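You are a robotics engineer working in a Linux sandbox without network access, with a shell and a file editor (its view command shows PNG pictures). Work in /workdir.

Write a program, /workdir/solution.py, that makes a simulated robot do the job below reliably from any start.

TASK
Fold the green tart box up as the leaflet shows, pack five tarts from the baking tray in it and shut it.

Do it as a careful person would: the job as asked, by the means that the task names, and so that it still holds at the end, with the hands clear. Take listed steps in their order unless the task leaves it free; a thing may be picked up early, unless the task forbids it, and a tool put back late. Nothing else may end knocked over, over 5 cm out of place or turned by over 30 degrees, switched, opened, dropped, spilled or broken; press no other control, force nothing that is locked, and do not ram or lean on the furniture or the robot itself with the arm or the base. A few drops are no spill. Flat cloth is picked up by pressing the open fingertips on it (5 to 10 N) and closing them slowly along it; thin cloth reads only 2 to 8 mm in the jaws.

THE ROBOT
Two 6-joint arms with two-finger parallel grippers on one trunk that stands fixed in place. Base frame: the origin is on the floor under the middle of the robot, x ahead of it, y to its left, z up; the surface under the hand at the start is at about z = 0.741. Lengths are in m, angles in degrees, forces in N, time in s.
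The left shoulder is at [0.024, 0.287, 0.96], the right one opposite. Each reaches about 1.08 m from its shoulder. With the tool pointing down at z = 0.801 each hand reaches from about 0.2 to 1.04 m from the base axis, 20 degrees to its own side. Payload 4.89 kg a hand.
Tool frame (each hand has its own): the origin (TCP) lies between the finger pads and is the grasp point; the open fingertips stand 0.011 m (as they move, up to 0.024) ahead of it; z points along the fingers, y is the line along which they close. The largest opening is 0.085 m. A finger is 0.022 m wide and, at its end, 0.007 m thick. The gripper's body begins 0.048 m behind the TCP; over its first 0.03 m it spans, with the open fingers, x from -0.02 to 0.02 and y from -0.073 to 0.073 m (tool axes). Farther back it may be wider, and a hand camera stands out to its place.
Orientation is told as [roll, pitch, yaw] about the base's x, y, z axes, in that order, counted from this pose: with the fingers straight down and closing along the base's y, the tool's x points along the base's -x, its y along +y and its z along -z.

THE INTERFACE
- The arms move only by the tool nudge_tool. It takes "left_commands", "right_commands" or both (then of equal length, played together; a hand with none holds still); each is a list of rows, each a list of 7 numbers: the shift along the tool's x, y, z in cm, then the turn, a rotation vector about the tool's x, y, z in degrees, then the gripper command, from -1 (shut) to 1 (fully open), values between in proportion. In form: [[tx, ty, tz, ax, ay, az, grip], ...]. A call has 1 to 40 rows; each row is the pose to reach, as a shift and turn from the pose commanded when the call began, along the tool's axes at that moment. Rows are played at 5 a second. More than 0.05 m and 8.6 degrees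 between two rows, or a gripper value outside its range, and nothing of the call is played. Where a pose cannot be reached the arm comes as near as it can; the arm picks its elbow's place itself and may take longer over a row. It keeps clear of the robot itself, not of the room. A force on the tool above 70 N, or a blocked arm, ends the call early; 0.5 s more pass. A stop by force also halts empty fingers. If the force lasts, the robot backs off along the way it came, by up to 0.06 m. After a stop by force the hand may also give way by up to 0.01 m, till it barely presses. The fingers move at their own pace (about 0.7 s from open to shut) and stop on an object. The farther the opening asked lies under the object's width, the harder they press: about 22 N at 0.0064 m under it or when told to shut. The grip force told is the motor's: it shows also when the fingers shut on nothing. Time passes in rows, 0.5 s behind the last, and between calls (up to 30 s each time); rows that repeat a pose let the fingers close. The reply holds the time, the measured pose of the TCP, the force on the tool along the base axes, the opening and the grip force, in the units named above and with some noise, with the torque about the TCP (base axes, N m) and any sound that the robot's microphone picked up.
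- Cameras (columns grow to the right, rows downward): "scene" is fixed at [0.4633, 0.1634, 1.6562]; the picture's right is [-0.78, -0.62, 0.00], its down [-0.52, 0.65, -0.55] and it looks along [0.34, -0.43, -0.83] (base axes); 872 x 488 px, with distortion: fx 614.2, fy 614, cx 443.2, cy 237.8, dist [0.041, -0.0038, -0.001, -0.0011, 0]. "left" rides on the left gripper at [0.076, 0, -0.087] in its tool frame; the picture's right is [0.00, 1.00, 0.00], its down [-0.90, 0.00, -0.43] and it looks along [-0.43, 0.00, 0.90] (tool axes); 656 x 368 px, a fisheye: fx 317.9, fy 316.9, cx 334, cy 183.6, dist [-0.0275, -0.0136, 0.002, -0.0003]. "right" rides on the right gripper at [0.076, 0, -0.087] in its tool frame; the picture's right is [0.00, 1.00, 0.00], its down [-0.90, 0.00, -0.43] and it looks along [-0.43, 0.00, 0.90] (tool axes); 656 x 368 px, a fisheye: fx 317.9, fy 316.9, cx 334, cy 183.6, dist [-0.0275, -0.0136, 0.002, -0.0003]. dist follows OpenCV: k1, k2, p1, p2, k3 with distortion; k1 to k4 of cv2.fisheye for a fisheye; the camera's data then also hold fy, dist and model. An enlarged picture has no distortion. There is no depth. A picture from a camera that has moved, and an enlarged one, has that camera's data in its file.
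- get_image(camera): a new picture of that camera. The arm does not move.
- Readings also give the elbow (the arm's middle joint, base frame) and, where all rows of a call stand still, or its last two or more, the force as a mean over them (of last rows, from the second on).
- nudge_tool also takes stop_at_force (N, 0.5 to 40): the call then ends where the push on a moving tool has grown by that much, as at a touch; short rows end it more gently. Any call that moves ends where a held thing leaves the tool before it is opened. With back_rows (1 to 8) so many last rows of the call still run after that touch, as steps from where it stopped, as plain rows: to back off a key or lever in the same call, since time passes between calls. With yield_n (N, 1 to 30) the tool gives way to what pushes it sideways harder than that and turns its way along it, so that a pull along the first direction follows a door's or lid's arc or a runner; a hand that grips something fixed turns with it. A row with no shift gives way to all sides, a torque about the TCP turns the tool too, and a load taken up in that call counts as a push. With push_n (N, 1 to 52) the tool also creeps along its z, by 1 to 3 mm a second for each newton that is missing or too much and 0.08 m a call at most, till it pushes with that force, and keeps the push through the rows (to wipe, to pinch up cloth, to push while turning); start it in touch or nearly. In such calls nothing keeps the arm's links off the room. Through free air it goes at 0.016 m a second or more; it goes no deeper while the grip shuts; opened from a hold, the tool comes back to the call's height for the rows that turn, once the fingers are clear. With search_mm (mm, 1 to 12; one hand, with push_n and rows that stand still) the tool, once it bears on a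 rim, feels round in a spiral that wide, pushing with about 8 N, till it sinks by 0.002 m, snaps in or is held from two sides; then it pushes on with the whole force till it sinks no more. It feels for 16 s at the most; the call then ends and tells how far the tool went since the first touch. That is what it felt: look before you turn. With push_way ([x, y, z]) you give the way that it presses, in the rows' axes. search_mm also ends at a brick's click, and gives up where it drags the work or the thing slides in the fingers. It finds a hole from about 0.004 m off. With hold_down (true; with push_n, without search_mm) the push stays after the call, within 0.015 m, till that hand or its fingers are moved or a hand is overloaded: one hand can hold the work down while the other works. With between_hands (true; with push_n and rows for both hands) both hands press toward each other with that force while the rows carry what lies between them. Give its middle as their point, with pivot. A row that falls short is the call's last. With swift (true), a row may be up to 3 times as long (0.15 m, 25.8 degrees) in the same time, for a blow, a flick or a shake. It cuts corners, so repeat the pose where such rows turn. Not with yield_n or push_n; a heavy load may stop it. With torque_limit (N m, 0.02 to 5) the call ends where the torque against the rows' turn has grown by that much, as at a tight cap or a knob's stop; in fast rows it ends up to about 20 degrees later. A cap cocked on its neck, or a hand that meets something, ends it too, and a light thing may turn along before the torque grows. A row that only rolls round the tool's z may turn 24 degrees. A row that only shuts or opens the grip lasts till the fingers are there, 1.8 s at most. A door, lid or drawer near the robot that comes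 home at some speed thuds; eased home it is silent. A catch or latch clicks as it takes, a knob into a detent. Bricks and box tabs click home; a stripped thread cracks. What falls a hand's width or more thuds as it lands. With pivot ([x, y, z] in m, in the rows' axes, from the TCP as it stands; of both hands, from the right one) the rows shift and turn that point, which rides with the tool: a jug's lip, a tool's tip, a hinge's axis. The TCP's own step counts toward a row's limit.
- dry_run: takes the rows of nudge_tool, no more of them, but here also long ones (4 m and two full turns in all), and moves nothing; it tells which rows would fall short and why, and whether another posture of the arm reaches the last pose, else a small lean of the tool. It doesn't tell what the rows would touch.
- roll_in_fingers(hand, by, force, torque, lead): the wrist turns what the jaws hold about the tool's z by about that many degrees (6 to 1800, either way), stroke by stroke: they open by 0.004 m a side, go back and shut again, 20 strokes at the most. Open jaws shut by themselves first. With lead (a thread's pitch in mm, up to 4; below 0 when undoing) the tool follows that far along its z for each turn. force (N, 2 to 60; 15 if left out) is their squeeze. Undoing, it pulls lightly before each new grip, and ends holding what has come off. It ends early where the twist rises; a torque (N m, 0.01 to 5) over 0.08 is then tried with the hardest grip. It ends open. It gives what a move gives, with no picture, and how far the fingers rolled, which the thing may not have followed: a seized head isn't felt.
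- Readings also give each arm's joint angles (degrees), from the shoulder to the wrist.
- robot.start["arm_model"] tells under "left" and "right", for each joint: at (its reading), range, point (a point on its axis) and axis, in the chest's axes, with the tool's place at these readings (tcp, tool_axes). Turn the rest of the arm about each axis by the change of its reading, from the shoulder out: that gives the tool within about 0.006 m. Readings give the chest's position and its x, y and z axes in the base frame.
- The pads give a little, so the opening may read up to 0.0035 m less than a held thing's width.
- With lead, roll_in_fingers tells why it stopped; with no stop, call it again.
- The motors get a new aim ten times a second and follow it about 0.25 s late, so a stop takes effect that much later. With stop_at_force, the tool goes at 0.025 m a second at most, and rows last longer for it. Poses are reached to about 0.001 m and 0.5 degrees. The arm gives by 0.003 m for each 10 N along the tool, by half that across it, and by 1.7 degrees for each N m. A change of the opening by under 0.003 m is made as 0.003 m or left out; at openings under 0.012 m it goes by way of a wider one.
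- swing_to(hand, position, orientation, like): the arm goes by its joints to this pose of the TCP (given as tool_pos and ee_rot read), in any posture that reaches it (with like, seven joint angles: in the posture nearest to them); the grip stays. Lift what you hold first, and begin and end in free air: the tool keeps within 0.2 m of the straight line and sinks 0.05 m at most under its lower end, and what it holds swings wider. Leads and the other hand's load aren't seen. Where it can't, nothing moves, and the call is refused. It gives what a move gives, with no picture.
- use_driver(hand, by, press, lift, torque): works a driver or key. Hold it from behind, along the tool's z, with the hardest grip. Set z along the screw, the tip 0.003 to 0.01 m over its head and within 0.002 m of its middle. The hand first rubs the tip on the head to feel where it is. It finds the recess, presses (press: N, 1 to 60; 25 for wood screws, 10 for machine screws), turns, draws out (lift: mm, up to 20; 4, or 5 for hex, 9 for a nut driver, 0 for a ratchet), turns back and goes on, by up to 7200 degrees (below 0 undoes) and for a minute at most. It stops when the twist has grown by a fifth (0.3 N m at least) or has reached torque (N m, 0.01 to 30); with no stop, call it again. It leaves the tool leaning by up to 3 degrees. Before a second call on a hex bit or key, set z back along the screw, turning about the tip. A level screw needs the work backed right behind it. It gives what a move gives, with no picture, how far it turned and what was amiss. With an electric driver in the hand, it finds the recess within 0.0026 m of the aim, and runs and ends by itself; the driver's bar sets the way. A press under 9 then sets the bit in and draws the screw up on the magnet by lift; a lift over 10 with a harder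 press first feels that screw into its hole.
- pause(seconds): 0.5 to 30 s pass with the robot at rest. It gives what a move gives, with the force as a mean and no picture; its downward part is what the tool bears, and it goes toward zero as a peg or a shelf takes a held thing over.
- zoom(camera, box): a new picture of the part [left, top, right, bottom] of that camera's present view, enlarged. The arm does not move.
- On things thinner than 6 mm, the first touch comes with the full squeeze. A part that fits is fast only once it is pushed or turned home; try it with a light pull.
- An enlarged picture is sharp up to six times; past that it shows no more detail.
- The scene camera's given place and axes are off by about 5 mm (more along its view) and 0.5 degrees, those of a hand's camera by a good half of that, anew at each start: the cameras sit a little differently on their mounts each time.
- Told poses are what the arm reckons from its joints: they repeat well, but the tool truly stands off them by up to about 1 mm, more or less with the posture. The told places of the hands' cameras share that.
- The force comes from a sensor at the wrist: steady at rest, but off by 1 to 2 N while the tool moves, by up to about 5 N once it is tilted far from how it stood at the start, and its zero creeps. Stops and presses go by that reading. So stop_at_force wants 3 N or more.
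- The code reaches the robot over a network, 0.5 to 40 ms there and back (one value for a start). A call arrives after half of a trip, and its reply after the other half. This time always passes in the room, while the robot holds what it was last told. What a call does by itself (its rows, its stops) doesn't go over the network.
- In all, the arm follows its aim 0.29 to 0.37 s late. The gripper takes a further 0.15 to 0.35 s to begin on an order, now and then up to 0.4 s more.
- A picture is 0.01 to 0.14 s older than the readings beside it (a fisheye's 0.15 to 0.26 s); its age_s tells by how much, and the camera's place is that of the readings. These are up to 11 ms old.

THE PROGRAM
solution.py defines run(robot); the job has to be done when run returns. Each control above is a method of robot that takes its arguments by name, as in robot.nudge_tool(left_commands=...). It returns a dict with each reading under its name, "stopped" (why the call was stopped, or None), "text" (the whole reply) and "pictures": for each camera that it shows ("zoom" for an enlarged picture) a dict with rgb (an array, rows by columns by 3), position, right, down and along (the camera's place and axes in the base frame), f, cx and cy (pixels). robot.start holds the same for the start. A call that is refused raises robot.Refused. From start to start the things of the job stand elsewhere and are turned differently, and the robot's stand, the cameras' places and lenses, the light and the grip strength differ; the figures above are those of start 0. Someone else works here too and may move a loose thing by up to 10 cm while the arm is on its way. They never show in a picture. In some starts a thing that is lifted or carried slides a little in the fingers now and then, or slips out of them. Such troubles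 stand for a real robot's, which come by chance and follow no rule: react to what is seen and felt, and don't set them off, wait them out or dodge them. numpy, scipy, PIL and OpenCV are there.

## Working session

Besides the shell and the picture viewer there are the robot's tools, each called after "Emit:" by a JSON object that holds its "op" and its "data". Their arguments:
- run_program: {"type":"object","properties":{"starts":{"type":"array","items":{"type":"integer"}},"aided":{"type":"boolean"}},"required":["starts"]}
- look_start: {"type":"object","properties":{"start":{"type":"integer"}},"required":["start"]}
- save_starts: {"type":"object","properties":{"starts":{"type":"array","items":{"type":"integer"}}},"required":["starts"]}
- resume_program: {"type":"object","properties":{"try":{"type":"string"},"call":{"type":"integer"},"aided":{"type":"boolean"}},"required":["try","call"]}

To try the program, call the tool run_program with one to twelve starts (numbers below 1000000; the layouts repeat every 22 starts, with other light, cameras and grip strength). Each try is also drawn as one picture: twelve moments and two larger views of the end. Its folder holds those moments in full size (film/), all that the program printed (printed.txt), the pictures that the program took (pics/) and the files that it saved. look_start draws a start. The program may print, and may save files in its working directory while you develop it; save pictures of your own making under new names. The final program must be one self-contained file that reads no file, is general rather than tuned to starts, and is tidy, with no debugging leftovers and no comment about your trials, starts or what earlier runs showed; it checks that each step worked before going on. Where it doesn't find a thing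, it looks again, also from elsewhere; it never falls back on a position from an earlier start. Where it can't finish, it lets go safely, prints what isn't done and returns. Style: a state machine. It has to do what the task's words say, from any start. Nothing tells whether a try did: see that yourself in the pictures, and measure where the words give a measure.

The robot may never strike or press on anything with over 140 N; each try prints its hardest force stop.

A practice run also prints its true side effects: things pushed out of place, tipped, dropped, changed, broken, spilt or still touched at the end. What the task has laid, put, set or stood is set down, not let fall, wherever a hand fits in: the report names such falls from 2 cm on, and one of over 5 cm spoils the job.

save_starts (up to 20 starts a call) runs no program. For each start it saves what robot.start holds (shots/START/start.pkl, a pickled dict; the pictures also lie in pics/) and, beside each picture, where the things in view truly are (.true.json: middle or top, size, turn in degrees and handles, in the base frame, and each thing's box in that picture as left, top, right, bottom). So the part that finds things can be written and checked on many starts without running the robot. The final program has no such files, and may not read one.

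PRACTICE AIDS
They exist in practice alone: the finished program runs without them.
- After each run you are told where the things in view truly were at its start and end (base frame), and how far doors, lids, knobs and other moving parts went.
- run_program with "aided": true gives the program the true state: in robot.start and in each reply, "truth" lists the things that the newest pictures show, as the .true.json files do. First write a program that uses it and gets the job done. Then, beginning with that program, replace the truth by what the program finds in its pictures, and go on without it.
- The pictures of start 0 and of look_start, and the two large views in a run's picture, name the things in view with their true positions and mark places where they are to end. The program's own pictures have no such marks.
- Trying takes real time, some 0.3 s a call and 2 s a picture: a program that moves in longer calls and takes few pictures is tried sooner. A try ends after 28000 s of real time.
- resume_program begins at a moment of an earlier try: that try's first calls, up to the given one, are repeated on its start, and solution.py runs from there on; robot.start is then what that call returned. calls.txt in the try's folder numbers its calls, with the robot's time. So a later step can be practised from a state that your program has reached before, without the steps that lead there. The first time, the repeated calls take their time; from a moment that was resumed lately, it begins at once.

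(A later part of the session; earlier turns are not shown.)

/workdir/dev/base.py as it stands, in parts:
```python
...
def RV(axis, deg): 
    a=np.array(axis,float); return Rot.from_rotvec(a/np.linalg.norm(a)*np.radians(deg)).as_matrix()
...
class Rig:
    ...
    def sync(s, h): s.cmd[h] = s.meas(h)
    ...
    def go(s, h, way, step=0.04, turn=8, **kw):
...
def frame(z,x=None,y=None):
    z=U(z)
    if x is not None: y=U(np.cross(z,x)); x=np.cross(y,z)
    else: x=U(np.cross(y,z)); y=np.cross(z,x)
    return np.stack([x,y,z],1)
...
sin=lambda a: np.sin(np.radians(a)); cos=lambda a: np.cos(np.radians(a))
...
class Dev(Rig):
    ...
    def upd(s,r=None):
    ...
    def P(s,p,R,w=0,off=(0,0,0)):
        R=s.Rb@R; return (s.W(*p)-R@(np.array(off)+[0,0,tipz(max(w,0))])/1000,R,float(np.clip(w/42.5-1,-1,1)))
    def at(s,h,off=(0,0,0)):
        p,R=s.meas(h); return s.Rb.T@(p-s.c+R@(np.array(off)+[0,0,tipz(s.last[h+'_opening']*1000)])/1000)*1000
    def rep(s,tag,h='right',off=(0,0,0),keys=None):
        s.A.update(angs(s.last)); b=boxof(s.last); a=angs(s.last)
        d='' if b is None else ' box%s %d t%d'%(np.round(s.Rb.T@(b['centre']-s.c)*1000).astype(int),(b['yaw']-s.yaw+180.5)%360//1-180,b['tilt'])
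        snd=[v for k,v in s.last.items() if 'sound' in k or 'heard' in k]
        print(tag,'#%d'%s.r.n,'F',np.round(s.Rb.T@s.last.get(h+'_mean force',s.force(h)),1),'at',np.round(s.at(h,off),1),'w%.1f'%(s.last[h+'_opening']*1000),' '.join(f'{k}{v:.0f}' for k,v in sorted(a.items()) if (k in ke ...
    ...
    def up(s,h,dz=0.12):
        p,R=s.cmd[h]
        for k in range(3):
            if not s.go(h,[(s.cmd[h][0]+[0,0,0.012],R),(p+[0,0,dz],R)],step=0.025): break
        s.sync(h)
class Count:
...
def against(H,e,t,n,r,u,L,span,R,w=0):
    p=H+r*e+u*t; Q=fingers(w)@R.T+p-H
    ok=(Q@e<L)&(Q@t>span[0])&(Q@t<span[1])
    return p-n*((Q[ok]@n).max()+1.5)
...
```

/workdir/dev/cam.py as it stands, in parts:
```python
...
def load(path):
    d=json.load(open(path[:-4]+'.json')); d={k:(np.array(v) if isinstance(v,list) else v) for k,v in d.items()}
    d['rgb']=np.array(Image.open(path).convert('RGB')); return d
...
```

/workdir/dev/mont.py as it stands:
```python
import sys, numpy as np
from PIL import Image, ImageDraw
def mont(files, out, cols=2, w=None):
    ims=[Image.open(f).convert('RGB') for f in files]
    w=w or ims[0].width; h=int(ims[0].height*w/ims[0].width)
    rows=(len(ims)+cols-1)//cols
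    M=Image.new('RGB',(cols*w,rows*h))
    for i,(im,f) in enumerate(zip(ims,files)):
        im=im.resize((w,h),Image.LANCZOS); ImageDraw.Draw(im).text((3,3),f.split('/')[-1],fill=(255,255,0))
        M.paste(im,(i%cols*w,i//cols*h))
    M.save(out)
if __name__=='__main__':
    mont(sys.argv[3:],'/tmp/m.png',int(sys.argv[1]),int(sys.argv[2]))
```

```bash
cd /workdir; python3 -c "
import json
for t in json.load(open('shots/8/pics/000_scene.true.json'))['things']: print(t)
" | cut -c1-330; python3 dev/mont.py 2 872 runs/002_start0/pics/00[1-4]_zoom.png
```

```text
{'name': 'green tart box', 'centre': [0.799, -0.149, 0.742], 'size': [0.173, 0.183, 0.003], 'yaw': 170.0, 'tilt': 0, 'foot_top_z': [0.741, 0.744], 'box': [383, 218, 466, 292]}
{'name': 'tart', 'centre': [0.803, 0.127, 0.756], 'size': [0.05, 0.05, 0.022], 'yaw': 40.0, 'tilt': 0, 'foot_top_z': [0.745, 0.767], 'box': [382, 162, 401, 180]}
{'name': 'green tart box inside', 'top': [0.799, -0.151, 0.744], 'size': [0.146, 0.146], 'yaw': 170.0}
{'name': 'tart', 'centre': [0.811, 0.23, 0.756], 'size': [0.05, 0.05, 0.022], 'yaw': -170.0, 'tilt': 0, 'foot_top_z': [0.745, 0.767], 'box': [374, 138, 392, 153]}
{'name': 'tart', 'centre': [0.755, 0.184, 0.756], 'size': [0.05, 0.05, 0.022], 'yaw': 140.0, 'tilt': 0, 'foot_top_z': [0.745, 0.767], 'box': [360, 153, 378, 170]}
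{'name': 'tart', 'centre': [0.859, 0.173, 0.756], 'size': [0.05, 0.05, 0.022], 'yaw': 90.0, 'tilt': 0, 'foot_top_z': [0.745, 0.767], 'box': [396, 147, 414, 162]}
{'name': 'tart', 'centre': [0.707, 0.242, 0.756], 'size': [0.05, 0.05, 0.022], 'yaw': -120.0, 'tilt': 0, 'foot_top_z': [0.745, 0.767], 'box': [338, 144, 356, 160]}
{'name': 'green tart box right back ear', 'centre': [0.669, -0.246, 0.742], 'handles': [[0.67, -0.268, 0.742]], 'moves': 'turns', 'axis': [-0.99, 0.17, 0.0], 'pivot': [0.673, -0.217, 0.742], 'now': 0.0, 'shut_open': [90.0, 0.0], 'box': [372, 291, 395, 317]}
{'name': 'green tart box right side', 'centre': [0.688, -0.131, 0.742], 'moves': 'turns', 'axis': [0.17, 0.99, 0.0], 'pivot': [0.714, -0.135, 0.742], 'now': 0.0, 'shut_open': [90.0, 0.0], 'box': [364, 230, 393, 294]}
{'name': 'green tart box right lid wing', 'centre': [0.66, -0.362, 0.742], 'handles': [[0.643, -0.371, 0.742]], 'moves': 'turns', 'axis': [0.17, 0.99, 0.0], 'pivot': [0.68, -0.362, 0.742], 'now': 0.0, 'shut_open': [90.0, 0.0], 'box': [382, 314, 410, 385]}
{'name': 'green tart box right front ear', 'centre': [0.708, -0.015, 0.742], 'handles': [[0.716, 0.007, 0.742]], 'moves': 'turns', 'axis': [0.99, -0.17, 0.0], 'pivot': [0.703, -0.044, 0.742], 'now': -0.0, 'shut_open': [90.0, 0.0], 'box': [364, 212, 383, 233]}
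{'name': 'baking tray', 'centre': [0.783, 0.207, 0.746], 'size': [0.15, 0.235, 0.01], 'yaw': 40.0, 'tilt': 0, 'foot_top_z': [0.741, 0.751], 'box': [329, 126, 424, 188]}
{'name': 'green tart box back wall', 'centre': [0.78, -0.265, 0.742], 'moves': 'turns', 'axis': [-0.99, 0.17, 0.0], 'pivot': [0.784, -0.24, 0.742], 'now': -0.0, 'shut_open': [90.0, 0.0], 'box': [393, 279, 471, 312]}
{'name': 'green tart box lid', 'centre': [0.761, -0.375, 0.742], 'moves': 'turns', 'axis': [-0.99, 0.17, 0.0], 'pivot': [0.775, -0.29, 0.742], 'now': 0.0, 'shut_open': [90.0, 0.0], 'box': [398, 298, 488, 389]}
{'name': 'green tart box front wall', 'centre': [0.819, -0.034, 0.742], 'moves': 'turns', 'axis': [0.99, -0.17, 0.0], 'pivot': [0.814, -0.059, 0.742], 'now': -0.0, 'shut_open': [90.0, 0.0], 'box': [381, 203, 451, 229]}
```

View /tmp/m.png

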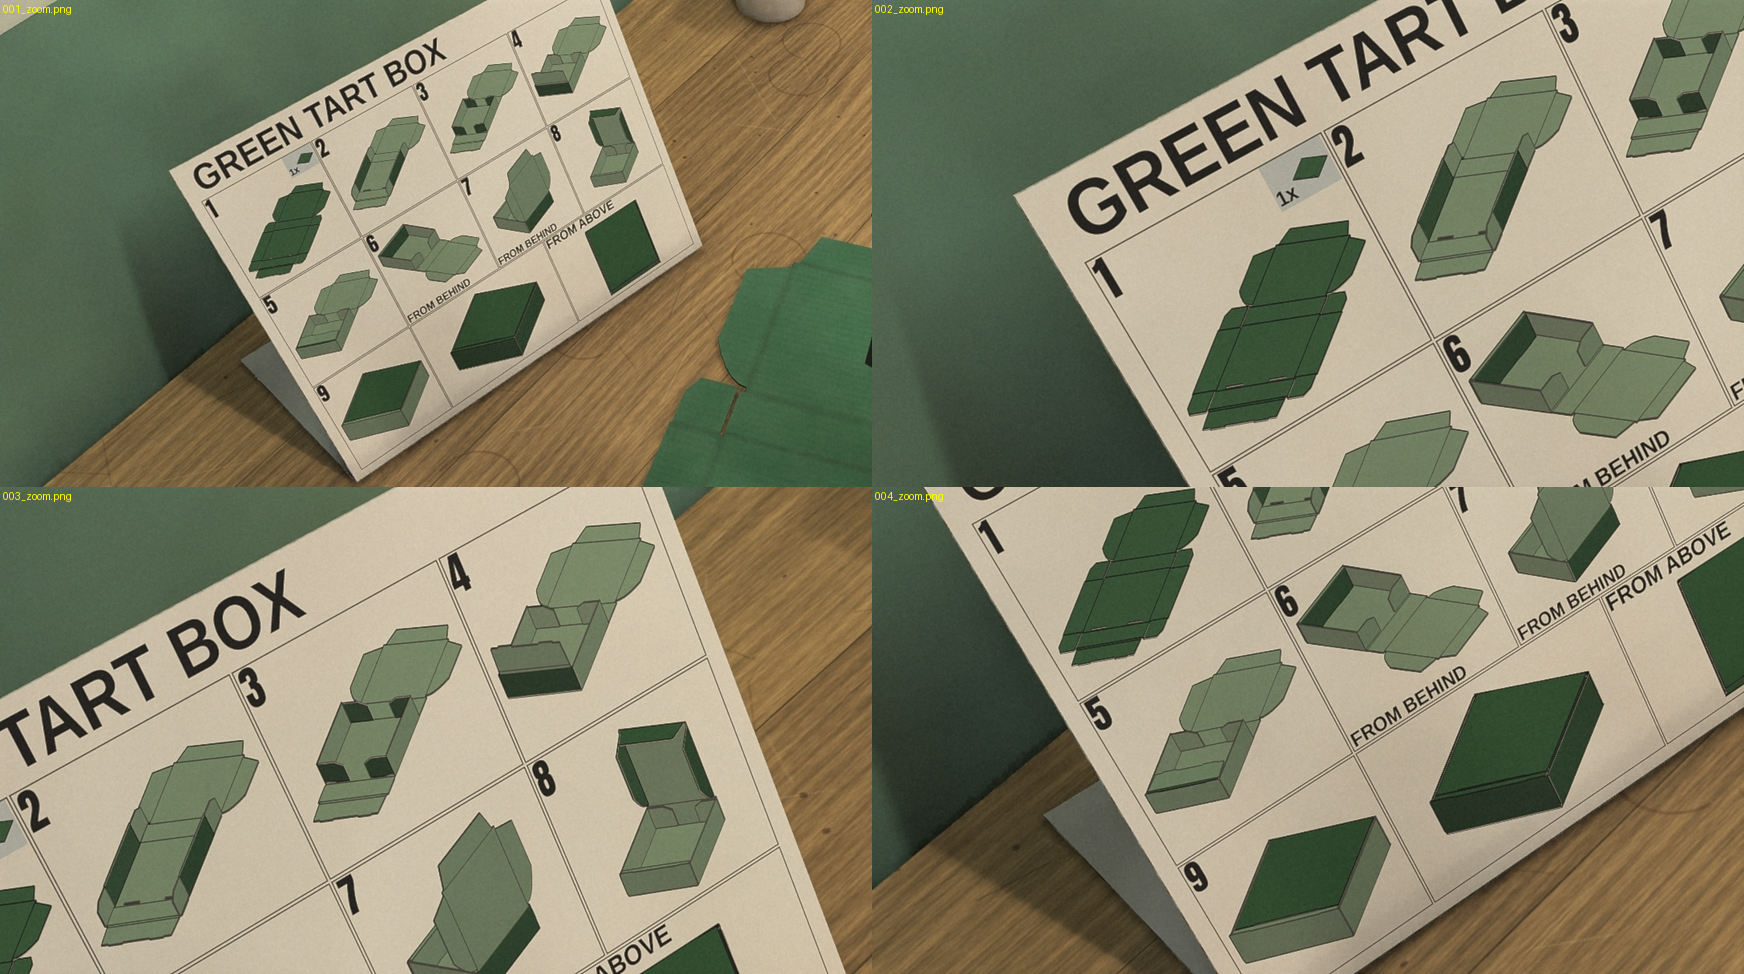

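```bash
cd /workdir; cat >> dev/base.py <<'EOF'
def go2(g,L,Rr,**kw):
    """row by row for both hands"""
    for k in range(0,len(L),40):
        a={}
        for h,part in (('left',L[k:k+40]),('right',Rr[k:k+40])):
            p0,Q0=g.cmd[h]
            a[h+'_commands']=[[*map(float, Q0.T @ (p-p0)*100), *map(float, Rot.from_matrix(Q0.T @ R).as_rotvec(degrees=True)), float(w)] for p, R, w in part]
            g.cmd[h]=part[-1][:2]; g.grip[h]=part[-1][2]
        g.last=g.r.nudge_tool(**a,**kw)
        if g.last['stopped']: print('STOP2',g.last['stopped']); g.sync('left'); g.sync('right'); return g.last['stopped']
EOF
cat > dev/e.py <<'EOF'
def run(robot):
    g=Dev(Count(robot,116),0.7418); K=('BW','LID','FL','RW','LW')
    g.up('right',0.1); g.go('right',[g.P((0,200,250),VX)]); g.upd()
    l=np.array([0,cos(30),sin(30)]); O=np.array([0,-93,0]); RR=frame(-l,x=[1,0,0]); n=np.array([0,-sin(30),cos(30)])
    g.go('right',[g.P(O+500*l,RR,60)])
    RG=frame([-sin(20),0,-cos(20)],x=[1,0,0])
    def G(p,w,z=25):
        Q=RV([1,0,0],p); return g.P(O+Q@([0,-88.2,z]-O),Q@RG,w)
    g.go('left',[G(0,40,100),G(0,40),G(0,0),G(0,0)]); g.rep('grip','left',keys=K)
    g.go('left',[G(p,0) for p in range(0,31,3)]); g.rep('pitch','left',keys=K)
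    g.r.get_image(camera='right')
    g.go('right',[g.P(O+393*l-5*n,RR,60),g.P(O+393*l,RR,0),g.P(O+393*l,RR,0)],step=0.02); g.rep('rgrip',keys=K)
    def LID(p,a,dz=0):
        Q=RV([1,0,0],p); H=O+Q@([0,91.5,1.5]-O); d=np.array([0,cos(a),sin(a)]); return g.P(H+208.5*d+[0,0,dz],frame(-d,x=[1,0,0]),0)
    go2(g,[G(30-a,0) for a in range(0,31,3)],[LID(30-a,30+a,1) for a in range(0,31,3)]); g.rep('60',keys=K)
    g.go('right',[LID(0,a,1) for a in range(60,91,5)]+[LID(0,90,1)]*20); g.rep('up',keys=K)
    g.go('left',[G(0,40),G(0,40),G(0,40,120)]); g.rep('lrel','left',keys=K); g.upd()
    g.r.get_image(camera='right')
    sx=1
    R=frame([-sx*0.58,0.58,-0.57],x=[0,0,1]); H=np.array([sx*81.7,91.5,0]); out=np.array([sx,0,0]); inw=np.array([0,-1,0]); up=np.array([0,0,1])
    def T(a,d=0,o=0): return g.P(against(H,cos(a)*out+sin(a)*inw,up,-sin(a)*out+cos(a)*inw,27,170,42.3,(100,200),R)-d*R[:,2]+o*out,R)
    g.go('left',[T(-15,150,40),T(-15,0,40),T(-15)])
    for a0,a1 in ((-10,20),(20,45),(45,90),(90,135),(135,165)):
        g.go('left',[T(a) for a in np.linspace(a0,a1,7)]+[T(a1)]*(25 if a1>150 else 1)); g.rep('wing%d'%a1,'left',keys=K); print('   R',g.last['right_opening'],g.last['right_wrist_torque'],g.last['right_grasp_force'])
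    g.go('left',[T(a) for a in np.linspace(165,70,10)]+[T(70,150)]); g.rep('rel','left',keys=K)
    g.r.get_image(camera='right')
EOF
cat dev/base.py dev/e.py > solution.py
```

```text
(no output)
```

Emit:
{"op": "resume_program", "data": {"try": "034_start8", "call": 116, "aided": true}}

```text
start 8: the program crashed; ended at 314 s after 12 calls; force stops 0; side effects: tart box lid is still touched; tart box flap is still touched; picture: runs/037_start8/film.png
truly, at the start (base frame, m): green tart box middle [0.799, -0.149, 0.742], turned 170.0 degrees; tart middle [0.803, 0.127, 0.756], turned 40.0 degrees; green tart box inside top [0.799, -0.151, 0.744], turned 170.0 degrees; tart middle [0.811, 0.23, 0.756], turned -170.0 degrees; tart middle [0.755, 0.184, 0.756], turned 140.0 degrees; tart middle [0.859, 0.173, 0.756], turned 90.0 degrees; tart middle [0.707, 0.242, 0.756], turned -120.0 degrees; green tart box right back ear middle [0.669, -0.246, 0.742], turned to 0.0 degrees (shut 90.0, open 0.0); green tart box right side middle [0.688, -0.131, 0.742], turned to 0.0 degrees (shut 90.0, open 0.0); green tart box right lid wing middle [0.66, -0.362, 0.742], turned to 0.0 degrees (shut 90.0, open 0.0); green tart box right front ear middle [0.708, -0.015, 0.742], turned to -0.0 degrees (shut 90.0, open 0.0); baking tray middle [0.783, 0.207, 0.746], turned 40.0 degrees; green tart box back wall middle [0.78, -0.265, 0.742], turned to -0.0 degrees (shut 90.0, open 0.0); green tart box lid middle [0.761, -0.375, 0.742], turned to 0.0 degrees (shut 90.0, open 0.0); green tart box front wall middle [0.819, -0.034, 0.742], turned to -0.0 degrees (shut 90.0, open 0.0)
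truly, at the end (base frame, m): green tart box middle [0.753, -0.163, 0.749], turned 177.0 degrees; tart middle [0.803, 0.127, 0.756], turned 40.0 degrees; green tart box inside top [0.752, -0.165, 0.751], turned 177.0 degrees; tart middle [0.811, 0.23, 0.756], turned -170.0 degrees; tart middle [0.755, 0.184, 0.756], turned 140.0 degrees; tart middle [0.859, 0.173, 0.756], turned 90.0 degrees; tart middle [0.707, 0.242, 0.756], turned -120.0 degrees; green tart box lid flap middle [0.747, -0.289, 0.988], turned to -0.0 degrees (shut 90.0, open 0.0); green tart box lid middle [0.747, -0.289, 0.881], turned to 41.8 degrees (shut 90.0, open 0.0); green tart box right lid wing middle [0.645, -0.284, 0.884], turned to 0.0 degrees (shut 90.0, open 0.0); green tart box left lid wing middle [0.849, -0.293, 0.884], turned to 0.0 degrees (shut 90.0, open 0.0); green tart box back wall middle [0.747, -0.272, 0.775], turned to 43.9 degrees (shut 90.0, open 0.0); green tart box right back ear middle [0.69, -0.249, 0.782], turned to 85.5 degrees (shut 90.0, open 0.0); green tart box left back ear middle [0.807, -0.254, 0.782], turned to 85.4 degrees (shut 90.0, open 0.0); green tart box right side middle [0.666, -0.157, 0.775], turned to 88.8 degrees (shut 90.0, open 0.0); green tart box left side middle [0.84, -0.165, 0.775], turned to 88.8 degrees (shut 90.0, open 0.0)
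truly, parts that move: green tart box right back ear turns from 90 (shut) to 0 (open) degrees: 0 at the start, 0 to 87.9 on the way, 85.5 at the end; green tart box right side turns from 90 (shut) to 0 (open) degrees: 0 at the start, 0 to 89.9 on the way, 88.8 at the end; green tart box right lid wing turns from 90 (shut) to 0 (open) degrees: 0 at the start, 0 to 0 on the way, 0 at the end; green tart box right front ear turns from 90 (shut) to 0 (open) degrees: -0 at the start, -0 to 89.6 on the way, 89.6 at the end; green tart box back wall turns from 90 (shut) to 0 (open) degrees: -0 at the start, -2.7 to 43.9 on the way, 43.9 at the end; green tart box lid turns from 90 (shut) to 0 (open) degrees: 0 at the start, -1.4 to 44.6 on the way, 41.8 at the end; green tart box front wall turns from 90 (shut) to 0 (open) degrees: -0 at the start, -0 to 90.5 on the way, 89.5 at the end; green tart box wall top turns from 90 (shut) to 0 (open) degrees: 81 at the start, 79.2 to 81.6 on the way, 79.4 at the end
grip #120 F [-0.8 -0.1  0.2] at [ -1.2 -88.4  24.1] w9.7 BW0 FL0 LID-0 RW0 box[-1  0  1] 0 t0
pitch #121 F [ 0.1  0.6 -0.7] at [  -0.7 -101.5   22.6] w9.7 BW-3 FL0 LID-1 RW0 box[  0 -13  45] 0 t29
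rgrip #123 F [1.4 1.  1. ] at [ -0.  246.3 196.4] w2.8 FL-0 LID0 LW0 RW0 box[  0 -13  46] 0 t29
60 #124 F [ 1.8  3.9 -3.2] at [ -0.6 196.  182.1] w4.3 FL-7 LID45 LW0 RW0 box[-1  1  9] 1 t4
up #125 F [ 0.3  3.3 -2. ] at [ -0.4  91.2 210.5] w4.1 FL-5 LID26 LW0 RW0 box[-1 -1  3] 1 t1
lrel #126 F [-0.8 -0.2 -0.7] at [ -1.  -87.6 118.9] w40.5 FL-0 LID42 LW0 RW0 box[ -1 -34   7] 0 t4
SHORT clock: 313.9
left_tool_pos: [0.5198, -0.2054, 1.0091]
left_ee_rot: [-2.3, 54.5, 129.3]
left_ft_force: [0.1, -1.1, -1.5]
left_wrist_torque: [-0.02, -0.14, 0.03]
left_opening: 0.0
left_grasp_force: 29.1
left_joint angles: [42.3, 30.1, 0.0, 101.4, 186.0, 85.4, 175.1]
left_elbow: [0.2131, 0.272, 1.3281] ... ning: 0.0028
right_grasp_force: 31.1
right_joint angles: [-0.2, 29.3, 0.0, 77.5, 107.1, 89.8, 2.5]
right_elbow: [0.268, -0.414, 1.331]
left joints allow a turn about the tool's z of: [350.0, 0.0]
chest position: [-0.0001, -0.0001, 0.96]
chest axes: [[1.0, 0.0, 0.0], [0.0, 1.0, 0.0], [0.0, 0.0, 1.0]]
Traceback (most recent call last):
  File "solution.py", line 208, in run
    g.go('left',[T(-15,150,40),T(-15,0,40),T(-15)])
    ~~~~^^^^^^^^^^^^^^^^^^^^^^^^^^^^^^^^^^^^^^^^^^^
  File "solution.py", line 32, in go
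    if not s.last['stopped'] and 'push_n' not in kw and np.linalg.norm(s.meas(h)[0]-s.cmd[h][0])>0.03+0.0006*np.linalg.norm(s.force(h)): print('SHORT',s.last['text'][:300],'...',s.last['text'][-300:]); raise RuntimeError('short')
                                                                                                                                                                                                          ^^^^^^^^^^^^^^^^^^^^^^^^^^^
RuntimeError: short
```

```bash
cd /workdir
cat > dev/e.py <<'EOF'
def run(robot):
    g=Dev(Count(robot,126),0.7418); K=('BW','LID','FL','RW','LW')
    a0=g.at('right'); print(a0)
    sx=1
    R=frame([-sx*0.58,0.58,-0.57],x=[0,0,1]); H=np.array([sx*81.7,a0[1],0]); out=np.array([sx,0,0]); inw=np.array([0,-1,0]); up=np.array([0,0,1])
    def T(a,d=0,o=0): return g.P(against(H,cos(a)*out+sin(a)*inw,up,-sin(a)*out+cos(a)*inw,29,170,42.3,(100,200),R)-d*R[:,2]+o*out,R)
    g.go('left',[g.P((100,-100,200),V),T(-15,150,40),T(-15,0,40),T(-15),T(-15),T(-15)]); g.rep('0','left',keys=K); print('   R',g.last['right_opening'],g.last['right_wrist_torque'],g.last['right_grasp_force'])
    for a0,a1 in ((-10,10),(10,20),(20,30),(30,45),(45,90),(90,135),(135,165)):
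        g.go('left',[T(a) for a in np.linspace(a0,a1,7)]+[T(a1)]*(25 if a1>150 else 2)); g.rep('wing%d'%a1,'left',keys=K); print('   R',g.last['right_opening'],g.last['right_wrist_torque'],g.last['right_ft_force'])
    g.go('left',[T(a) for a in np.linspace(165,70,10)]+[T(70,150)]); g.rep('rel','left',keys=K)
    g.r.get_image(camera='right')
EOF
cat dev/base.py dev/e.py > solution.py
```

```text
(no output)
```

Emit:
{"op": "resume_program", "data": {"try": "037_start8", "call": 126, "aided": true}}

```text
start 8: the program crashed; ended at 313 s after 1 calls; force stops 0; side effects: tart box lid is still touched; tart box flap is still touched; picture: runs/038_start8/film.png
truly, at the start (base frame, m): green tart box middle [0.799, -0.149, 0.742], turned 170.0 degrees; tart middle [0.803, 0.127, 0.756], turned 40.0 degrees; green tart box inside top [0.799, -0.151, 0.744], turned 170.0 degrees; tart middle [0.811, 0.23, 0.756], turned -170.0 degrees; tart middle [0.755, 0.184, 0.756], turned 140.0 degrees; tart middle [0.859, 0.173, 0.756], turned 90.0 degrees; tart middle [0.707, 0.242, 0.756], turned -120.0 degrees; green tart box right back ear middle [0.669, -0.246, 0.742], turned to 0.0 degrees (shut 90.0, open 0.0); green tart box right side middle [0.688, -0.131, 0.742], turned to 0.0 degrees (shut 90.0, open 0.0); green tart box right lid wing middle [0.66, -0.362, 0.742], turned to 0.0 degrees (shut 90.0, open 0.0); green tart box right front ear middle [0.708, -0.015, 0.742], turned to -0.0 degrees (shut 90.0, open 0.0); baking tray middle [0.783, 0.207, 0.746], turned 40.0 degrees; green tart box back wall middle [0.78, -0.265, 0.742], turned to -0.0 degrees (shut 90.0, open 0.0); green tart box lid middle [0.761, -0.375, 0.742], turned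 to 0.0 degrees (shut 90.0, open 0.0); green tart box front wall middle [0.819, -0.034, 0.742], turned to -0.0 degrees (shut 90.0, open 0.0)
truly, at the end (base frame, m): green tart box middle [0.753, -0.163, 0.749], turned 177.0 degrees; tart middle [0.803, 0.127, 0.756], turned 40.0 degrees; green tart box inside top [0.752, -0.165, 0.751], turned 177.0 degrees; tart middle [0.811, 0.23, 0.756], turned -170.0 degrees; tart middle [0.755, 0.184, 0.756], turned 140.0 degrees; tart middle [0.859, 0.173, 0.756], turned 90.0 degrees; tart middle [0.707, 0.242, 0.756], turned -120.0 degrees; green tart box lid flap middle [0.747, -0.289, 0.988], turned to -0.0 degrees (shut 90.0, open 0.0); green tart box lid middle [0.747, -0.288, 0.881], turned to 41.9 degrees (shut 90.0, open 0.0); green tart box right lid wing middle [0.645, -0.284, 0.884], turned to 0.0 degrees (shut 90.0, open 0.0); green tart box left lid wing middle [0.849, -0.293, 0.884], turned to 0.0 degrees (shut 90.0, open 0.0); green tart box back wall middle [0.747, -0.271, 0.775], turned to 43.8 degrees (shut 90.0, open 0.0); green tart box right back ear middle [0.69, -0.249, 0.782], turned to 85.4 degrees (shut 90.0, open 0.0); green tart box left back ear middle [0.807, -0.254, 0.782], turned to 85.4 degrees (shut 90.0, open 0.0); green tart box right side middle [0.666, -0.157, 0.775], turned to 88.8 degrees (shut 90.0, open 0.0); green tart box left side middle [0.84, -0.165, 0.775], turned to 88.8 degrees (shut 90.0, open 0.0)
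truly, parts that move: green tart box right back ear turns from 90 (shut) to 0 (open) degrees: 0 at the start, 0 to 87.9 on the way, 85.4 at the end; green tart box right side turns from 90 (shut) to 0 (open) degrees: 0 at the start, 0 to 89.9 on the way, 88.8 at the end; green tart box right lid wing turns from 90 (shut) to 0 (open) degrees: 0 at the start, 0 to 0 on the way, 0 at the end; green tart box right front ear turns from 90 (shut) to 0 (open) degrees: -0 at the start, -0 to -0 on the way, -0 at the end; green tart box back wall turns from 90 (shut) to 0 (open) degrees: -0 at the start, -2.7 to 43.8 on the way, 43.8 at the end; green tart box lid turns from 90 (shut) to 0 (open) degrees: 0 at the start, -1.4 to 44.6 on the way, 41.9 at the end; green tart box front wall turns from 90 (shut) to 0 (open) degrees: -0 at the start, -0 to 90.5 on the way, 89.5 at the end; green tart box wall top turns from 90 (shut) to 0 (open) degrees: 81 at the start, 79.2 to 81.6 on the way, 79.4 at the end
[  1.2891 124.0997 210.5769]
SHORT clock: 312.7
left_tool_pos: [0.5174, -0.2274, 1.0096]
left_ee_rot: [-2.1, 53.3, 128.4]
left_ft_force: [-0.4, -0.7, -1.5]
left_wrist_torque: [-0.06, -0.18, 0.04]
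left_opening: 0.0
left_grasp_force: 28.7
left_joint angles: [43.7, 31.4, 0.0, 97.9, 182.5, 85.7, 175.3]
left_elbow: [0.2149, 0.2619, 1.323] ... ening: 0.0028
right_grasp_force: 30.6
right_joint angles: [-0.2, 29.3, 0.0, 77.5, 107.1, 89.8, 2.5]
right_elbow: [0.268, -0.414, 1.3309]
left joints allow a turn about the tool's z of: [350.0, 0.0]
chest position: [-0.0, 0.0001, 0.9602]
chest axes: [[1.0, 0.0, 0.0], [0.0, 1.0, 0.0], [0.0, 0.0, 1.0]]
Traceback (most recent call last):
  File "solution.py", line 193, in run
    g.go('left',[g.P((100,-100,200),V),T(-15,150,40),T(-15,0,40),T(-15),T(-15),T(-15)]); g.rep('0','left',keys=K); print('   R',g.last['right_opening'],g.last['right_wrist_torque'],g.last['right_grasp_force'])
    ~~~~^^^^^^^^^^^^^^^^^^^^^^^^^^^^^^^^^^^^^^^^^^^^^^^^^^^^^^^^^^^^^^^^^^^^^^^^^^^^^^^
  File "solution.py", line 32, in go
    if not s.last['stopped'] and 'push_n' not in kw and np.linalg.norm(s.meas(h)[0]-s.cmd[h][0])>0.03+0.0006*np.linalg.norm(s.force(h)): print('SHORT',s.last['text'][:300],'...',s.last['text'][-300:]); raise RuntimeError('short')
                                                                                                                                                                                                          ^^^^^^^^^^^^^^^^^^^^^^^^^^^
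RuntimeError: short
```

```bash
cd /workdir; sed -i 's/x=\[0,0,1\]); H/x=[0,0,-1]); H/; s/g.P((100,-100,200),V),/g.P((100,-100,200),VX),/' dev/e.py; cat dev/base.py dev/e.py > solution.py
```

```text
(no output)
```

Emit:
{"op": "resume_program", "data": {"try": "037_start8", "call": 126, "aided": true}}

```text
start 8: the program ran to its end; ended at 339 s after 10 calls; force stops 0; side effects: tart box lid is still touched; tart box flap is still touched; picture: runs/039_start8/film.png
truly, at the start (base frame, m): green tart box middle [0.799, -0.149, 0.742], turned 170.0 degrees; tart middle [0.803, 0.127, 0.756], turned 40.0 degrees; green tart box inside top [0.799, -0.151, 0.744], turned 170.0 degrees; tart middle [0.811, 0.23, 0.756], turned -170.0 degrees; tart middle [0.755, 0.184, 0.756], turned 140.0 degrees; tart middle [0.859, 0.173, 0.756], turned 90.0 degrees; tart middle [0.707, 0.242, 0.756], turned -120.0 degrees; green tart box right back ear middle [0.669, -0.246, 0.742], turned to 0.0 degrees (shut 90.0, open 0.0); green tart box right side middle [0.688, -0.131, 0.742], turned to 0.0 degrees (shut 90.0, open 0.0); green tart box right lid wing middle [0.66, -0.362, 0.742], turned to 0.0 degrees (shut 90.0, open 0.0); green tart box right front ear middle [0.708, -0.015, 0.742], turned to -0.0 degrees (shut 90.0, open 0.0); baking tray middle [0.783, 0.207, 0.746], turned 40.0 degrees; green tart box back wall middle [0.78, -0.265, 0.742], turned to -0.0 degrees (shut 90.0, open 0.0); green tart box lid middle [0.761, -0.375, 0.742], turned to 0.0 degrees (shut 90.0, open 0.0); green tart box front wall middle [0.819, -0.034, 0.742], turned to -0.0 degrees (shut 90.0, open 0.0)
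truly, at the end (base frame, m): green tart box middle [0.755, -0.163, 0.75], turned 177.0 degrees; tart middle [0.803, 0.127, 0.756], turned 40.0 degrees; green tart box inside top [0.755, -0.164, 0.752], turned 177.0 degrees; tart middle [0.811, 0.23, 0.756], turned -170.0 degrees; tart middle [0.755, 0.184, 0.756], turned 140.0 degrees; tart middle [0.859, 0.173, 0.756], turned 90.0 degrees; tart middle [0.707, 0.242, 0.756], turned -120.0 degrees; green tart box lid flap middle [0.747, -0.289, 0.989], turned to 0.0 degrees (shut 90.0, open 0.0); green tart box lid middle [0.748, -0.289, 0.881], turned to 42.5 degrees (shut 90.0, open 0.0); green tart box right lid wing middle [0.666, -0.265, 0.884], turned to 86.9 degrees (shut 90.0, open 0.0); green tart box left lid wing middle [0.85, -0.293, 0.886], turned to 0.0 degrees (shut 90.0, open 0.0); green tart box back wall middle [0.75, -0.271, 0.776], turned to 43.1 degrees (shut 90.0, open 0.0); green tart box right back ear middle [0.692, -0.248, 0.782], turned to 85.3 degrees (shut 90.0, open 0.0); green tart box left back ear middle [0.809, -0.254, 0.784], turned to 85.2 degrees (shut 90.0, open 0.0); green tart box right side middle [0.668, -0.157, 0.775], turned to 88.8 degrees (shut 90.0, open 0.0); green tart box left side middle [0.842, -0.165, 0.777], turned to 88.8 degrees (shut 90.0, open 0.0)
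truly, parts that move: green tart box right back ear turns from 90 (shut) to 0 (open) degrees: 0 at the start, 0 to 85.4 on the way, 85.3 at the end; green tart box right side turns from 90 (shut) to 0 (open) degrees: 0 at the start, 0 to 88.8 on the way, 88.8 at the end; green tart box right lid wing turns from 90 (shut) to 0 (open) degrees: 0 at the start, -0.2 to 149.5 on the way, 86.9 at the end; green tart box right front ear turns from 90 (shut) to 0 (open) degrees: -0 at the start, -0 to 89.6 on the way, 89.6 at the end; green tart box back wall turns from 90 (shut) to 0 (open) degrees: -0 at the start, -0 to 43.7 on the way, 43.1 at the end; green tart box lid turns from 90 (shut) to 0 (open) degrees: 0 at the start, 0 to 43.3 on the way, 42.5 at the end; green tart box front wall turns from 90 (shut) to 0 (open) degrees: -0 at the start, -0 to 89.5 on the way, 89.5 at the end; green tart box lid flap turns from 90 (shut) to 0 (open) degrees: -0.5 at the start, -0.5 to 1.3 on the way, 0 at the end
[ -0.0493 123.8888 210.5769]
0 #127 F [21.6  0.6 -2.5] at [104.9 183.2 169.1] w0.0 BW44 FL-0 LID42 LW0 RW-0 box[-16   0  11] 0 t5
   R 0.0028 [-0.1, -0.67, 0.02] 30.9
wing10 #128 F [ 1.   2.4 -0.7] at [115.2 145.9 169.2] w0.0 BW44 FL0 LID42 LW0 RW8 box[-5 -3  8] 0 t4
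   R 0.0032 [0.03, -0.01, -0.15] [1.4, 1.7, -0.8]
wing20 #129 F [ 1.7  4.4 -1.3] at [116.8 134.3 169.7] w0.0 BW43 FL0 LID42 LW0 RW15 box[-6 -4  8] -1 t4
   R 0.0032 [0.11, 0.02, -0.38] [1.9, 3.6, -0.4]
wing30 #130 F [ 1.9  6.3 -1. ] at [115.8 125.7 169.4] w0.0 BW43 FL1 LID42 LW0 RW22 box[-9 -6  8] -2 t4
   R 0.0036 [0.23, -0.03, -0.57] [2.2, 4.8, -0.5]
wing45 #131 F [ 1.6  6.1 -1.5] at [112.3 114.8 170.1] w0.0 BW43 FL1 LID41 LW0 RW36 box[-9 -6  8] -2 t4
   R 0.0036 [0.22, 0.0, -0.59] [2.0, 5.0, -0.2]
wing90 #132 F [ 4.8  5.  -1.1] at [ 93.5  95.9 169.6] w0.0 BW43 FL1 LID41 LW0 RW77 box[-11  -7   9] -2 t4
   R 0.0036 [0.25, -0.22, -0.51] [4.9, 3.8, -0.5]
wing135 #133 F [ 5.7  0.7 -1.5] at [ 68.8  97.9 169.8] w0.0 BW43 FL1 LID42 LW0 RW124 box[-9 -2  9] 0 t4
   R 0.0032 [0.02, -0.26, -0.14] [5.6, -0.8, -0.2]
wing165 #134 F [ 4.7 -1.4 -1.3] at [ 57.2 105.3 169.4] w0.0 BW43 FL-0 LID43 LW0 RW150 box[-7  0  9] 0 t4
   R 0.0028 [-0.12, -0.21, 0.06] [4.4, -2.5, -0.5]
rel #135 F [ 0.1  1.1 -1.1] at [190.7  13.3 256.3] w0.0 BW43 FL0 LID42 LW0 RW87 box[-3 -1  8] 0 t4
```

```bash
cd /workdir
cat >> dev/base.py <<'EOF'
def airfold(g,h,H,out,t,Rf,top,key,r=30):
    inw=np.array([0,-1.,0]); H=np.array(H,float); out=np.array(out,float); t=np.array(t,float)
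    def T(a,d=0,o=0):
        R=Rf(a); return g.P(against(H,cos(a)*out+sin(a)*inw,t,-sin(a)*out+cos(a)*inw,r,0,42.3,(-70,70),R)-d*R[:,2]+o*out,R)
    g.go(h,[T(-20,80),T(-20),T(-20)]); g.rep('0',h,keys=key)
    g.go(h,[T(a) for a in np.linspace(-10,90,12)]); g.rep('90',h,keys=key)
    g.go(h,[T(a) for a in np.linspace(98,top,12)]+[T(top)]*26); g.rep('top',h,keys=key)
    g.go(h,[T(a) for a in np.linspace(top,75,10)]+[T(75,80)]); g.rep('rel',h,keys=key)
def lidframe(g,h='right'):
    p,R=g.cmd[h]; x=R[:,0]; g.yaw=np.degrees(np.arctan2(x[1],x[0])); g.Rb=RV([0,0,1],g.yaw); g.c=np.r_[p[:2],g.zt]
EOF
cat > dev/e.py <<'EOF'
def run(robot):
    g=Dev(Count(robot,135),0.7418); K=('BW','LID','FL','RW','LW')
    lidframe(g)
    def RW(sx):
        def f(a):
            ph=np.interp(a,[0,160],[12,55]); return frame([-sx*cos(ph),sin(ph),-0.6],x=[0,0,-1])
        return f
    airfold(g,'left',(81.7,0,170),(1,0,0),(0,0,1),RW(1),178,K)
    g.go('left',[g.P((200,-250,220),RW(1)(160))])
    g.c[0]=0.78; g.yaw+=78; g.Rb=RV([0,0,1],g.yaw)
    g.go('right',[g.P((0,0,210),VX)],turn=5); g.rep('yaw',keys=K)
    g.go('left',[g.P((-200,-100,220),RW(-1)(160))])
    airfold(g,'left',(-81.7,0,170),(-1,0,0),(0,0,1),RW(-1),178,K)
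    RP=frame([1,0,-0.35],x=[0,0,-1])
    g.go('left',[g.P((-150,-40,185),RP,36),g.P((-100,-13,165),RP,36),g.P((-100,-13,165),RP,36)])
    g.go('left',[g.P((-35,-13,160),RP,36)],step=0.008); g.rep('die','left',keys=K)
    g.go('left',[g.P((-35,-7,160),RP,14)]*3); g.rep('pinch','left',keys=K); print(g.last['left_grasp_force'])
    g.go('right',[g.P((0,0,210),VX,40)]*3+[g.P((0,0,300),VX,40)]); g.rep('rrel',keys=K)
    def RF(a):
        ph=np.interp(a,[0,160],[5,55]); return frame([-0.2,sin(ph),-cos(ph)],x=[1,0,0])
    g.go('right',[g.P((0,20,320),VX,0)]*2)
    airfold(g,'right',(0,0,226),(0,0,1),(1,0,0),RF,178,K)
    g.r.get_image(camera='right'); g.r.get_image(camera='left')
EOF
cat dev/base.py dev/e.py > solution.py
```

```text
(no output)
```

Emit:
{"op": "resume_program", "data": {"try": "039_start8", "call": 135, "aided": true}}

```text
start 8: the program ran to its end; ended at 402 s after 22 calls; force stops 0; side effects: tart box lid is still touched; tart box left dust is still touched; picture: runs/040_start8/film.png
truly, at the start (base frame, m): green tart box middle [0.799, -0.149, 0.742], turned 170.0 degrees; tart middle [0.803, 0.127, 0.756], turned 40.0 degrees; green tart box inside top [0.799, -0.151, 0.744], turned 170.0 degrees; tart middle [0.811, 0.23, 0.756], turned -170.0 degrees; tart middle [0.755, 0.184, 0.756], turned 140.0 degrees; tart middle [0.859, 0.173, 0.756], turned 90.0 degrees; tart middle [0.707, 0.242, 0.756], turned -120.0 degrees; green tart box right back ear middle [0.669, -0.246, 0.742], turned to 0.0 degrees (shut 90.0, open 0.0); green tart box right side middle [0.688, -0.131, 0.742], turned to 0.0 degrees (shut 90.0, open 0.0); green tart box right lid wing middle [0.66, -0.362, 0.742], turned to 0.0 degrees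 (shut 90.0, open 0.0); green tart box right front ear middle [0.708, -0.015, 0.742], turned to -0.0 degrees (shut 90.0, open 0.0); baking tray middle [0.783, 0.207, 0.746], turned 40.0 degrees; green tart box back wall middle [0.78, -0.265, 0.742], turned to -0.0 degrees (shut 90.0, open 0.0); green tart box lid middle [0.761, -0.375, 0.742], turned to 0.0 degrees (shut 90.0, open 0.0); green tart box front wall middle [0.819, -0.034, 0.742], turned to -0.0 degrees (shut 90.0, open 0.0)
truly, at the end (base frame, m): green tart box middle [0.65, -0.233, 0.746], turned -106.0 degrees; tart middle [0.803, 0.127, 0.756], turned 40.0 degrees; green tart box inside top [0.651, -0.234, 0.748], turned -106.0 degrees; tart middle [0.755, 0.184, 0.756], turned 140.0 degrees; tart middle [0.707, 0.242, 0.756], turned -120.0 degrees; green tart box left lid wing middle [0.794, -0.213, 0.86], turned to 164.7 degrees (shut 90.0, open 0.0); green tart box lid flap middle [0.766, -0.275, 0.955], turned to 45.1 degrees (shut 90.0, open 0.0); green tart box lid middle [0.782, -0.275, 0.854], turned to 66.6 degrees (shut 90.0, open 0.0); green tart box right lid wing middle [0.741, -0.346, 0.854], turned to 97.8 degrees (shut 90.0, open 0.0); green tart box left back ear middle [0.755, -0.203, 0.776], turned to 79.9 degrees (shut 90.0, open 0.0); green tart box back wall middle [0.761, -0.265, 0.758], turned to 22.7 degrees (shut 90.0, open 0.0); green tart box right back ear middle [0.723, -0.316, 0.771], turned to 80.3 degrees (shut 90.0, open 0.0); green tart box left side middle [0.673, -0.15, 0.775], turned to 88.5 degrees (shut 90.0, open 0.0); green tart box right side middle [0.626, -0.318, 0.768], turned to 88.6 degrees (shut 90.0, open 0.0); green tart box wall top middle [0.563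, -0.211, 0.797], turned to 79.4 degrees (shut 90.0, open 0.0); green tart box inner wall middle [0.568, -0.211, 0.772], turned to 99.7 degrees (shut 90.0, open 0.0)
truly, parts that move: green tart box right back ear turns from 90 (shut) to 0 (open) degrees: 0 at the start, 0 to 86.2 on the way, 80.3 at the end; green tart box right side turns from 90 (shut) to 0 (open) degrees: 0 at the start, 0 to 88.8 on the way, 88.6 at the end; green tart box right lid wing turns from 90 (shut) to 0 (open) degrees: 0 at the start, -0.2 to 165.3 on the way, 97.8 at the end; green tart box right front ear turns from 90 (shut) to 0 (open) degrees: -0 at the start, -0 to 89.6 on the way, 89.6 at the end; green tart box back wall turns from 90 (shut) to 0 (open) degrees: -0 at the start, -0 to 50.5 on the way, 22.7 at the end; green tart box lid turns from 90 (shut) to 0 (open) degrees: 0 at the start, 0 to 84 on the way, 66.6 at the end; green tart box front wall turns from 90 (shut) to 0 (open) degrees: -0 at the start, -0 to 89.5 on the way, 89.5 at the end; green tart box lid flap turns from 90 (shut) to 0 (open) degrees: -0.5 at the start, -0.5 to 82.7 on the way, 45.1 at the end
0 #136 F [-0.5  0.5 -0.9] at [102.1  32.8 170.2] w0.0 BW43 FL0 LID42 LW0 RW87 box[  -4 -127    8] 0 t4
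90 #137 F [ 0.3  1.  -1.4] at [ 92.  -29.6 169.6] w0.0 BW43 FL0 LID42 LW0 RW87 box[  -4 -127    8] 0 t4
top #138 F [ 3.7 -2.5 -1. ] at [ 52.5 -12.1 169.5] w0.0 BW43 FL-0 LID43 LW0 RW165 box[  -6 -123    9] 1 t4
rel #139 F [-0.1  0.5 -1.3] at [157.1 -62.9 211.1] w0.0 BW43 FL-0 LID42 LW0 RW98 box[  -4 -126    8] 0 t4
yaw #141 F [-0.3 -0.1 -0.3] at [  0.9   0.4 210.6] w2.8 BW43 FL0 LID42 LW0 RW98 box[  -3 -126    7] 0 t5
0 #143 F [ 1.2 -0.4 -1.1] at [-101.1   32.6  169.7] w0.0 BW43 FL0 LID42 LW0 RW98 box[  -3 -126    7] 0 t5
90 #144 F [-4.2  4.9 -1.6] at [-93.7 -27.7 169.8] w0.0 BW42 FL2 LID40 LW71 RW98 box[  11 -134    6] 5 t5
top #145 F [-2.6 -3.3 -0.7] at [-53.1 -11.8 169.8] w0.0 BW42 FL-0 LID44 LW167 RW98 box[   0 -123    8] 0 t4
rel #146 F [ 1.6 -0.2 -1.4] at [-156.9  -62.3  211.1] w0.0 BW43 FL-0 LID43 LW98 RW98 box[  -2 -126    7] 0 t5
die #148 F [ 1.1 -1.7 -1. ] at [-34.4 -13.2 159.6] w36.0 BW43 FL-0 LID43 LW135 RW98 box[  -2 -125    7] 0 t5
pinch #149 F [ 5.  -0.4 -1.5] at [-33.   -7.5 160. ] w15.3 BW43 FL0 LID42 LW163 RW98 box[  -7 -128    6] 0 t5
2.8
rrel #150 F [-0.1  0.1 -0.3] at [  0.9   0.1 300.5] w40.0 BW43 FL0 LID42 LW163 RW98 box[  -9 -128    6] 0 t5
0 #152 F [ 0.2 -0.5  0.6] at [  0.8  30.1 247.8] w0.0 BW43 FL0 LID42 LW164 RW98 box[ -11 -127    6] 0 t5
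90 #153 F [0.3 4.6 7.1] at [  1.2 -29.3 236.3] w0.0 BW50 FL16 LID57 LW172 RW98 box[-26 -92   9] -7 t5
top #154 F [0.1 2.8 5.6] at [  0.6  -9.7 202.3] w0.0 BW20 FL83 LID84 LW172 RW98 box[ -21 -117   20] 7 t10
rel #155 F [0.2 1.1 0.4] at [ 15.7 -63.2 307.6] w0.0 BW23 FL45 LID67 LW165 RW98 box[ -21 -140    4] -1 t2
```

```bash
cd /workdir
cat > dev/e.py <<'EOF'
def run(robot):
    g=Dev(Count(robot,148),0.7418); K=('BW','LID','FL','RW','LW')
    lidframe(g)
    RP=frame([1,0,-0.35],x=[0,0,-1])
    g.go('left',[g.P((-35,-7,160),RP,16),g.P((-35,-2,160),RP,0),g.P((-35,-2,160),RP,0),g.P((-35,-2,160),RP,0)]); g.rep('pinch','left',keys=K); print(g.last['left_grasp_force'])
    g.go('right',[g.P((0,0,210),VX,40)]*3+[g.P((0,0,300),VX,40)]); g.rep('rrel',keys=K)
    def RF(a):
        ph=np.interp(a,[0,160],[5,55]); return frame([-0.2,sin(ph),-cos(ph)],x=[1,0,0])
    g.go('right',[g.P((0,20,320),VX,0)]*2)
    airfold(g,'right',(-10,0,226),(0,0,1),(1,0,0),RF,178,K)
    g.r.get_image(camera='right'); g.r.get_image(camera='left')
EOF
cat dev/base.py dev/e.py > solution.py
```

```text
(no output)
```

Emit:
{"op": "resume_program", "data": {"try": "040_start8", "call": 148, "aided": true}}

```text
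start 8: the program ran to its end; ended at 408 s after 9 calls; force stops 0; side effects: tart box lid is still touched; tart box left dust is still touched; picture: runs/041_start8/film.png
truly, at the start (base frame, m): green tart box middle [0.799, -0.149, 0.742], turned 170.0 degrees; tart middle [0.803, 0.127, 0.756], turned 40.0 degrees; green tart box inside top [0.799, -0.151, 0.744], turned 170.0 degrees; tart middle [0.811, 0.23, 0.756], turned -170.0 degrees; tart middle [0.755, 0.184, 0.756], turned 140.0 degrees; tart middle [0.859, 0.173, 0.756], turned 90.0 degrees; tart middle [0.707, 0.242, 0.756], turned -120.0 degrees; green tart box right back ear middle [0.669, -0.246, 0.742], turned to 0.0 degrees (shut 90.0, open 0.0); green tart box right side middle [0.688, -0.131, 0.742], turned to 0.0 degrees (shut 90.0, open 0.0); green tart box right lid wing middle [0.66, -0.362, 0.742], turned to 0.0 degrees (shut 90.0, open 0.0); green tart box right front ear middle [0.708, -0.015, 0.742], turned to -0.0 degrees (shut 90.0, open 0.0); baking tray middle [0.783, 0.207, 0.746], turned 40.0 degrees; green tart box back wall middle [0.78, -0.265, 0.742], turned to -0.0 degrees (shut 90.0, open 0.0); green tart box lid middle [0.761, -0.375, 0.742], turned to 0.0 degrees (shut 90.0, open 0.0); green tart box front wall middle [0.819, -0.034, 0.742], turned to -0.0 degrees (shut 90.0, open 0.0)
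truly, at the end (base frame, m): green tart box middle [0.663, -0.247, 0.748], turned -105.0 degrees; tart middle [0.803, 0.127, 0.756], turned 40.0 degrees; green tart box inside top [0.664, -0.247, 0.75], turned -105.0 degrees; tart middle [0.755, 0.184, 0.756], turned 140.0 degrees; tart middle [0.859, 0.173, 0.756], turned 90.0 degrees; tart middle [0.707, 0.242, 0.756], turned -120.0 degrees; green tart box left lid wing middle [0.797, -0.222, 0.885], turned to 172.0 degrees (shut 90.0, open 0.0); green tart box lid middle [0.783, -0.283, 0.881], turned to 42.1 degrees (shut 90.0, open 0.0); green tart box lid flap middle [0.762, -0.279, 0.966], turned to 91.6 degrees (shut 90.0, open 0.0); green tart box left back ear middle [0.763, -0.214, 0.783], turned to 85.2 degrees (shut 90.0, open 0.0); green tart box right lid wing middle [0.743, -0.354, 0.882], turned to 97.8 degrees (shut 90.0, open 0.0); green tart box back wall middle [0.767, -0.276, 0.775], turned to 43.0 degrees (shut 90.0, open 0.0); green tart box right back ear middle [0.732, -0.327, 0.781], turned to 85.3 degrees (shut 90.0, open 0.0); green tart box left side middle [0.683, -0.163, 0.776], turned to 88.7 degrees (shut 90.0, open 0.0); green tart box right side middle [0.638, -0.331, 0.772], turned to 88.8 degrees (shut 90.0, open 0.0); green tart box wall top middle [0.573, -0.223, 0.792], turned to 79.4 degrees (shut 90.0, open 0.0)
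truly, parts that move: green tart box right back ear turns from 90 (shut) to 0 (open) degrees: 0 at the start, 0 to 85.4 on the way, 85.3 at the end; green tart box right side turns from 90 (shut) to 0 (open) degrees: 0 at the start, 0 to 88.8 on the way, 88.8 at the end; green tart box right lid wing turns from 90 (shut) to 0 (open) degrees: 0 at the start, 0 to 165.3 on the way, 97.8 at the end; green tart box right front ear turns from 90 (shut) to 0 (open) degrees: -0 at the start, -0 to 89.6 on the way, 89.6 at the end; green tart box back wall turns from 90 (shut) to 0 (open) degrees: -0 at the start, -0 to 43.4 on the way, 43 at the end; green tart box lid turns from 90 (shut) to 0 (open) degrees: 0 at the start, 0 to 43.6 on the way, 42.1 at the end; green tart box front wall turns from 90 (shut) to 0 (open) degrees: -0 at the start, -0 to 89.5 on the way, 89.5 at the end; green tart box lid flap turns from 90 (shut) to 0 (open) degrees: 0 at the start, -0.3 to 155.2 on the way, 91.6 at the end
pinch #149 F [ 5.1 -2.9 -1.5] at [-32.7  -2.6 160.2] w8.8 BW43 FL-0 LID42 LW172 RW98 box[  -7 -125    7] 0 t5
35.8
rrel #150 F [-0.1  0.2 -0.3] at [  0.2  -0.2 300.1] w40.0 BW43 FL-0 LID42 LW172 RW98 box[ -10 -124    7] 0 t5
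0 #152 F [0.1 0.  0.3] at [ -9.6  29.9 247.1] w0.0 BW43 FL-0 LID42 LW172 RW98 box[ -11 -124    7] 0 t5
90 #153 F [0.3 4.6 3.6] at [ -9.7 -29.6 234.8] w0.0 BW43 FL79 LID43 LW172 RW98 box[ -12 -123    6] -1 t5
top #154 F [-0.1 -4.5  5.7] at [-10.2 -10.9 198.3] w0.0 BW43 FL155 LID42 LW172 RW98 box[ -10 -124    6] 1 t4
rel #155 F [0.  1.5 0.6] at [  6.2 -64.8 310.1] w0.0 BW43 FL92 LID42 LW172 RW98 box[ -11 -124    6] 0 t5
```

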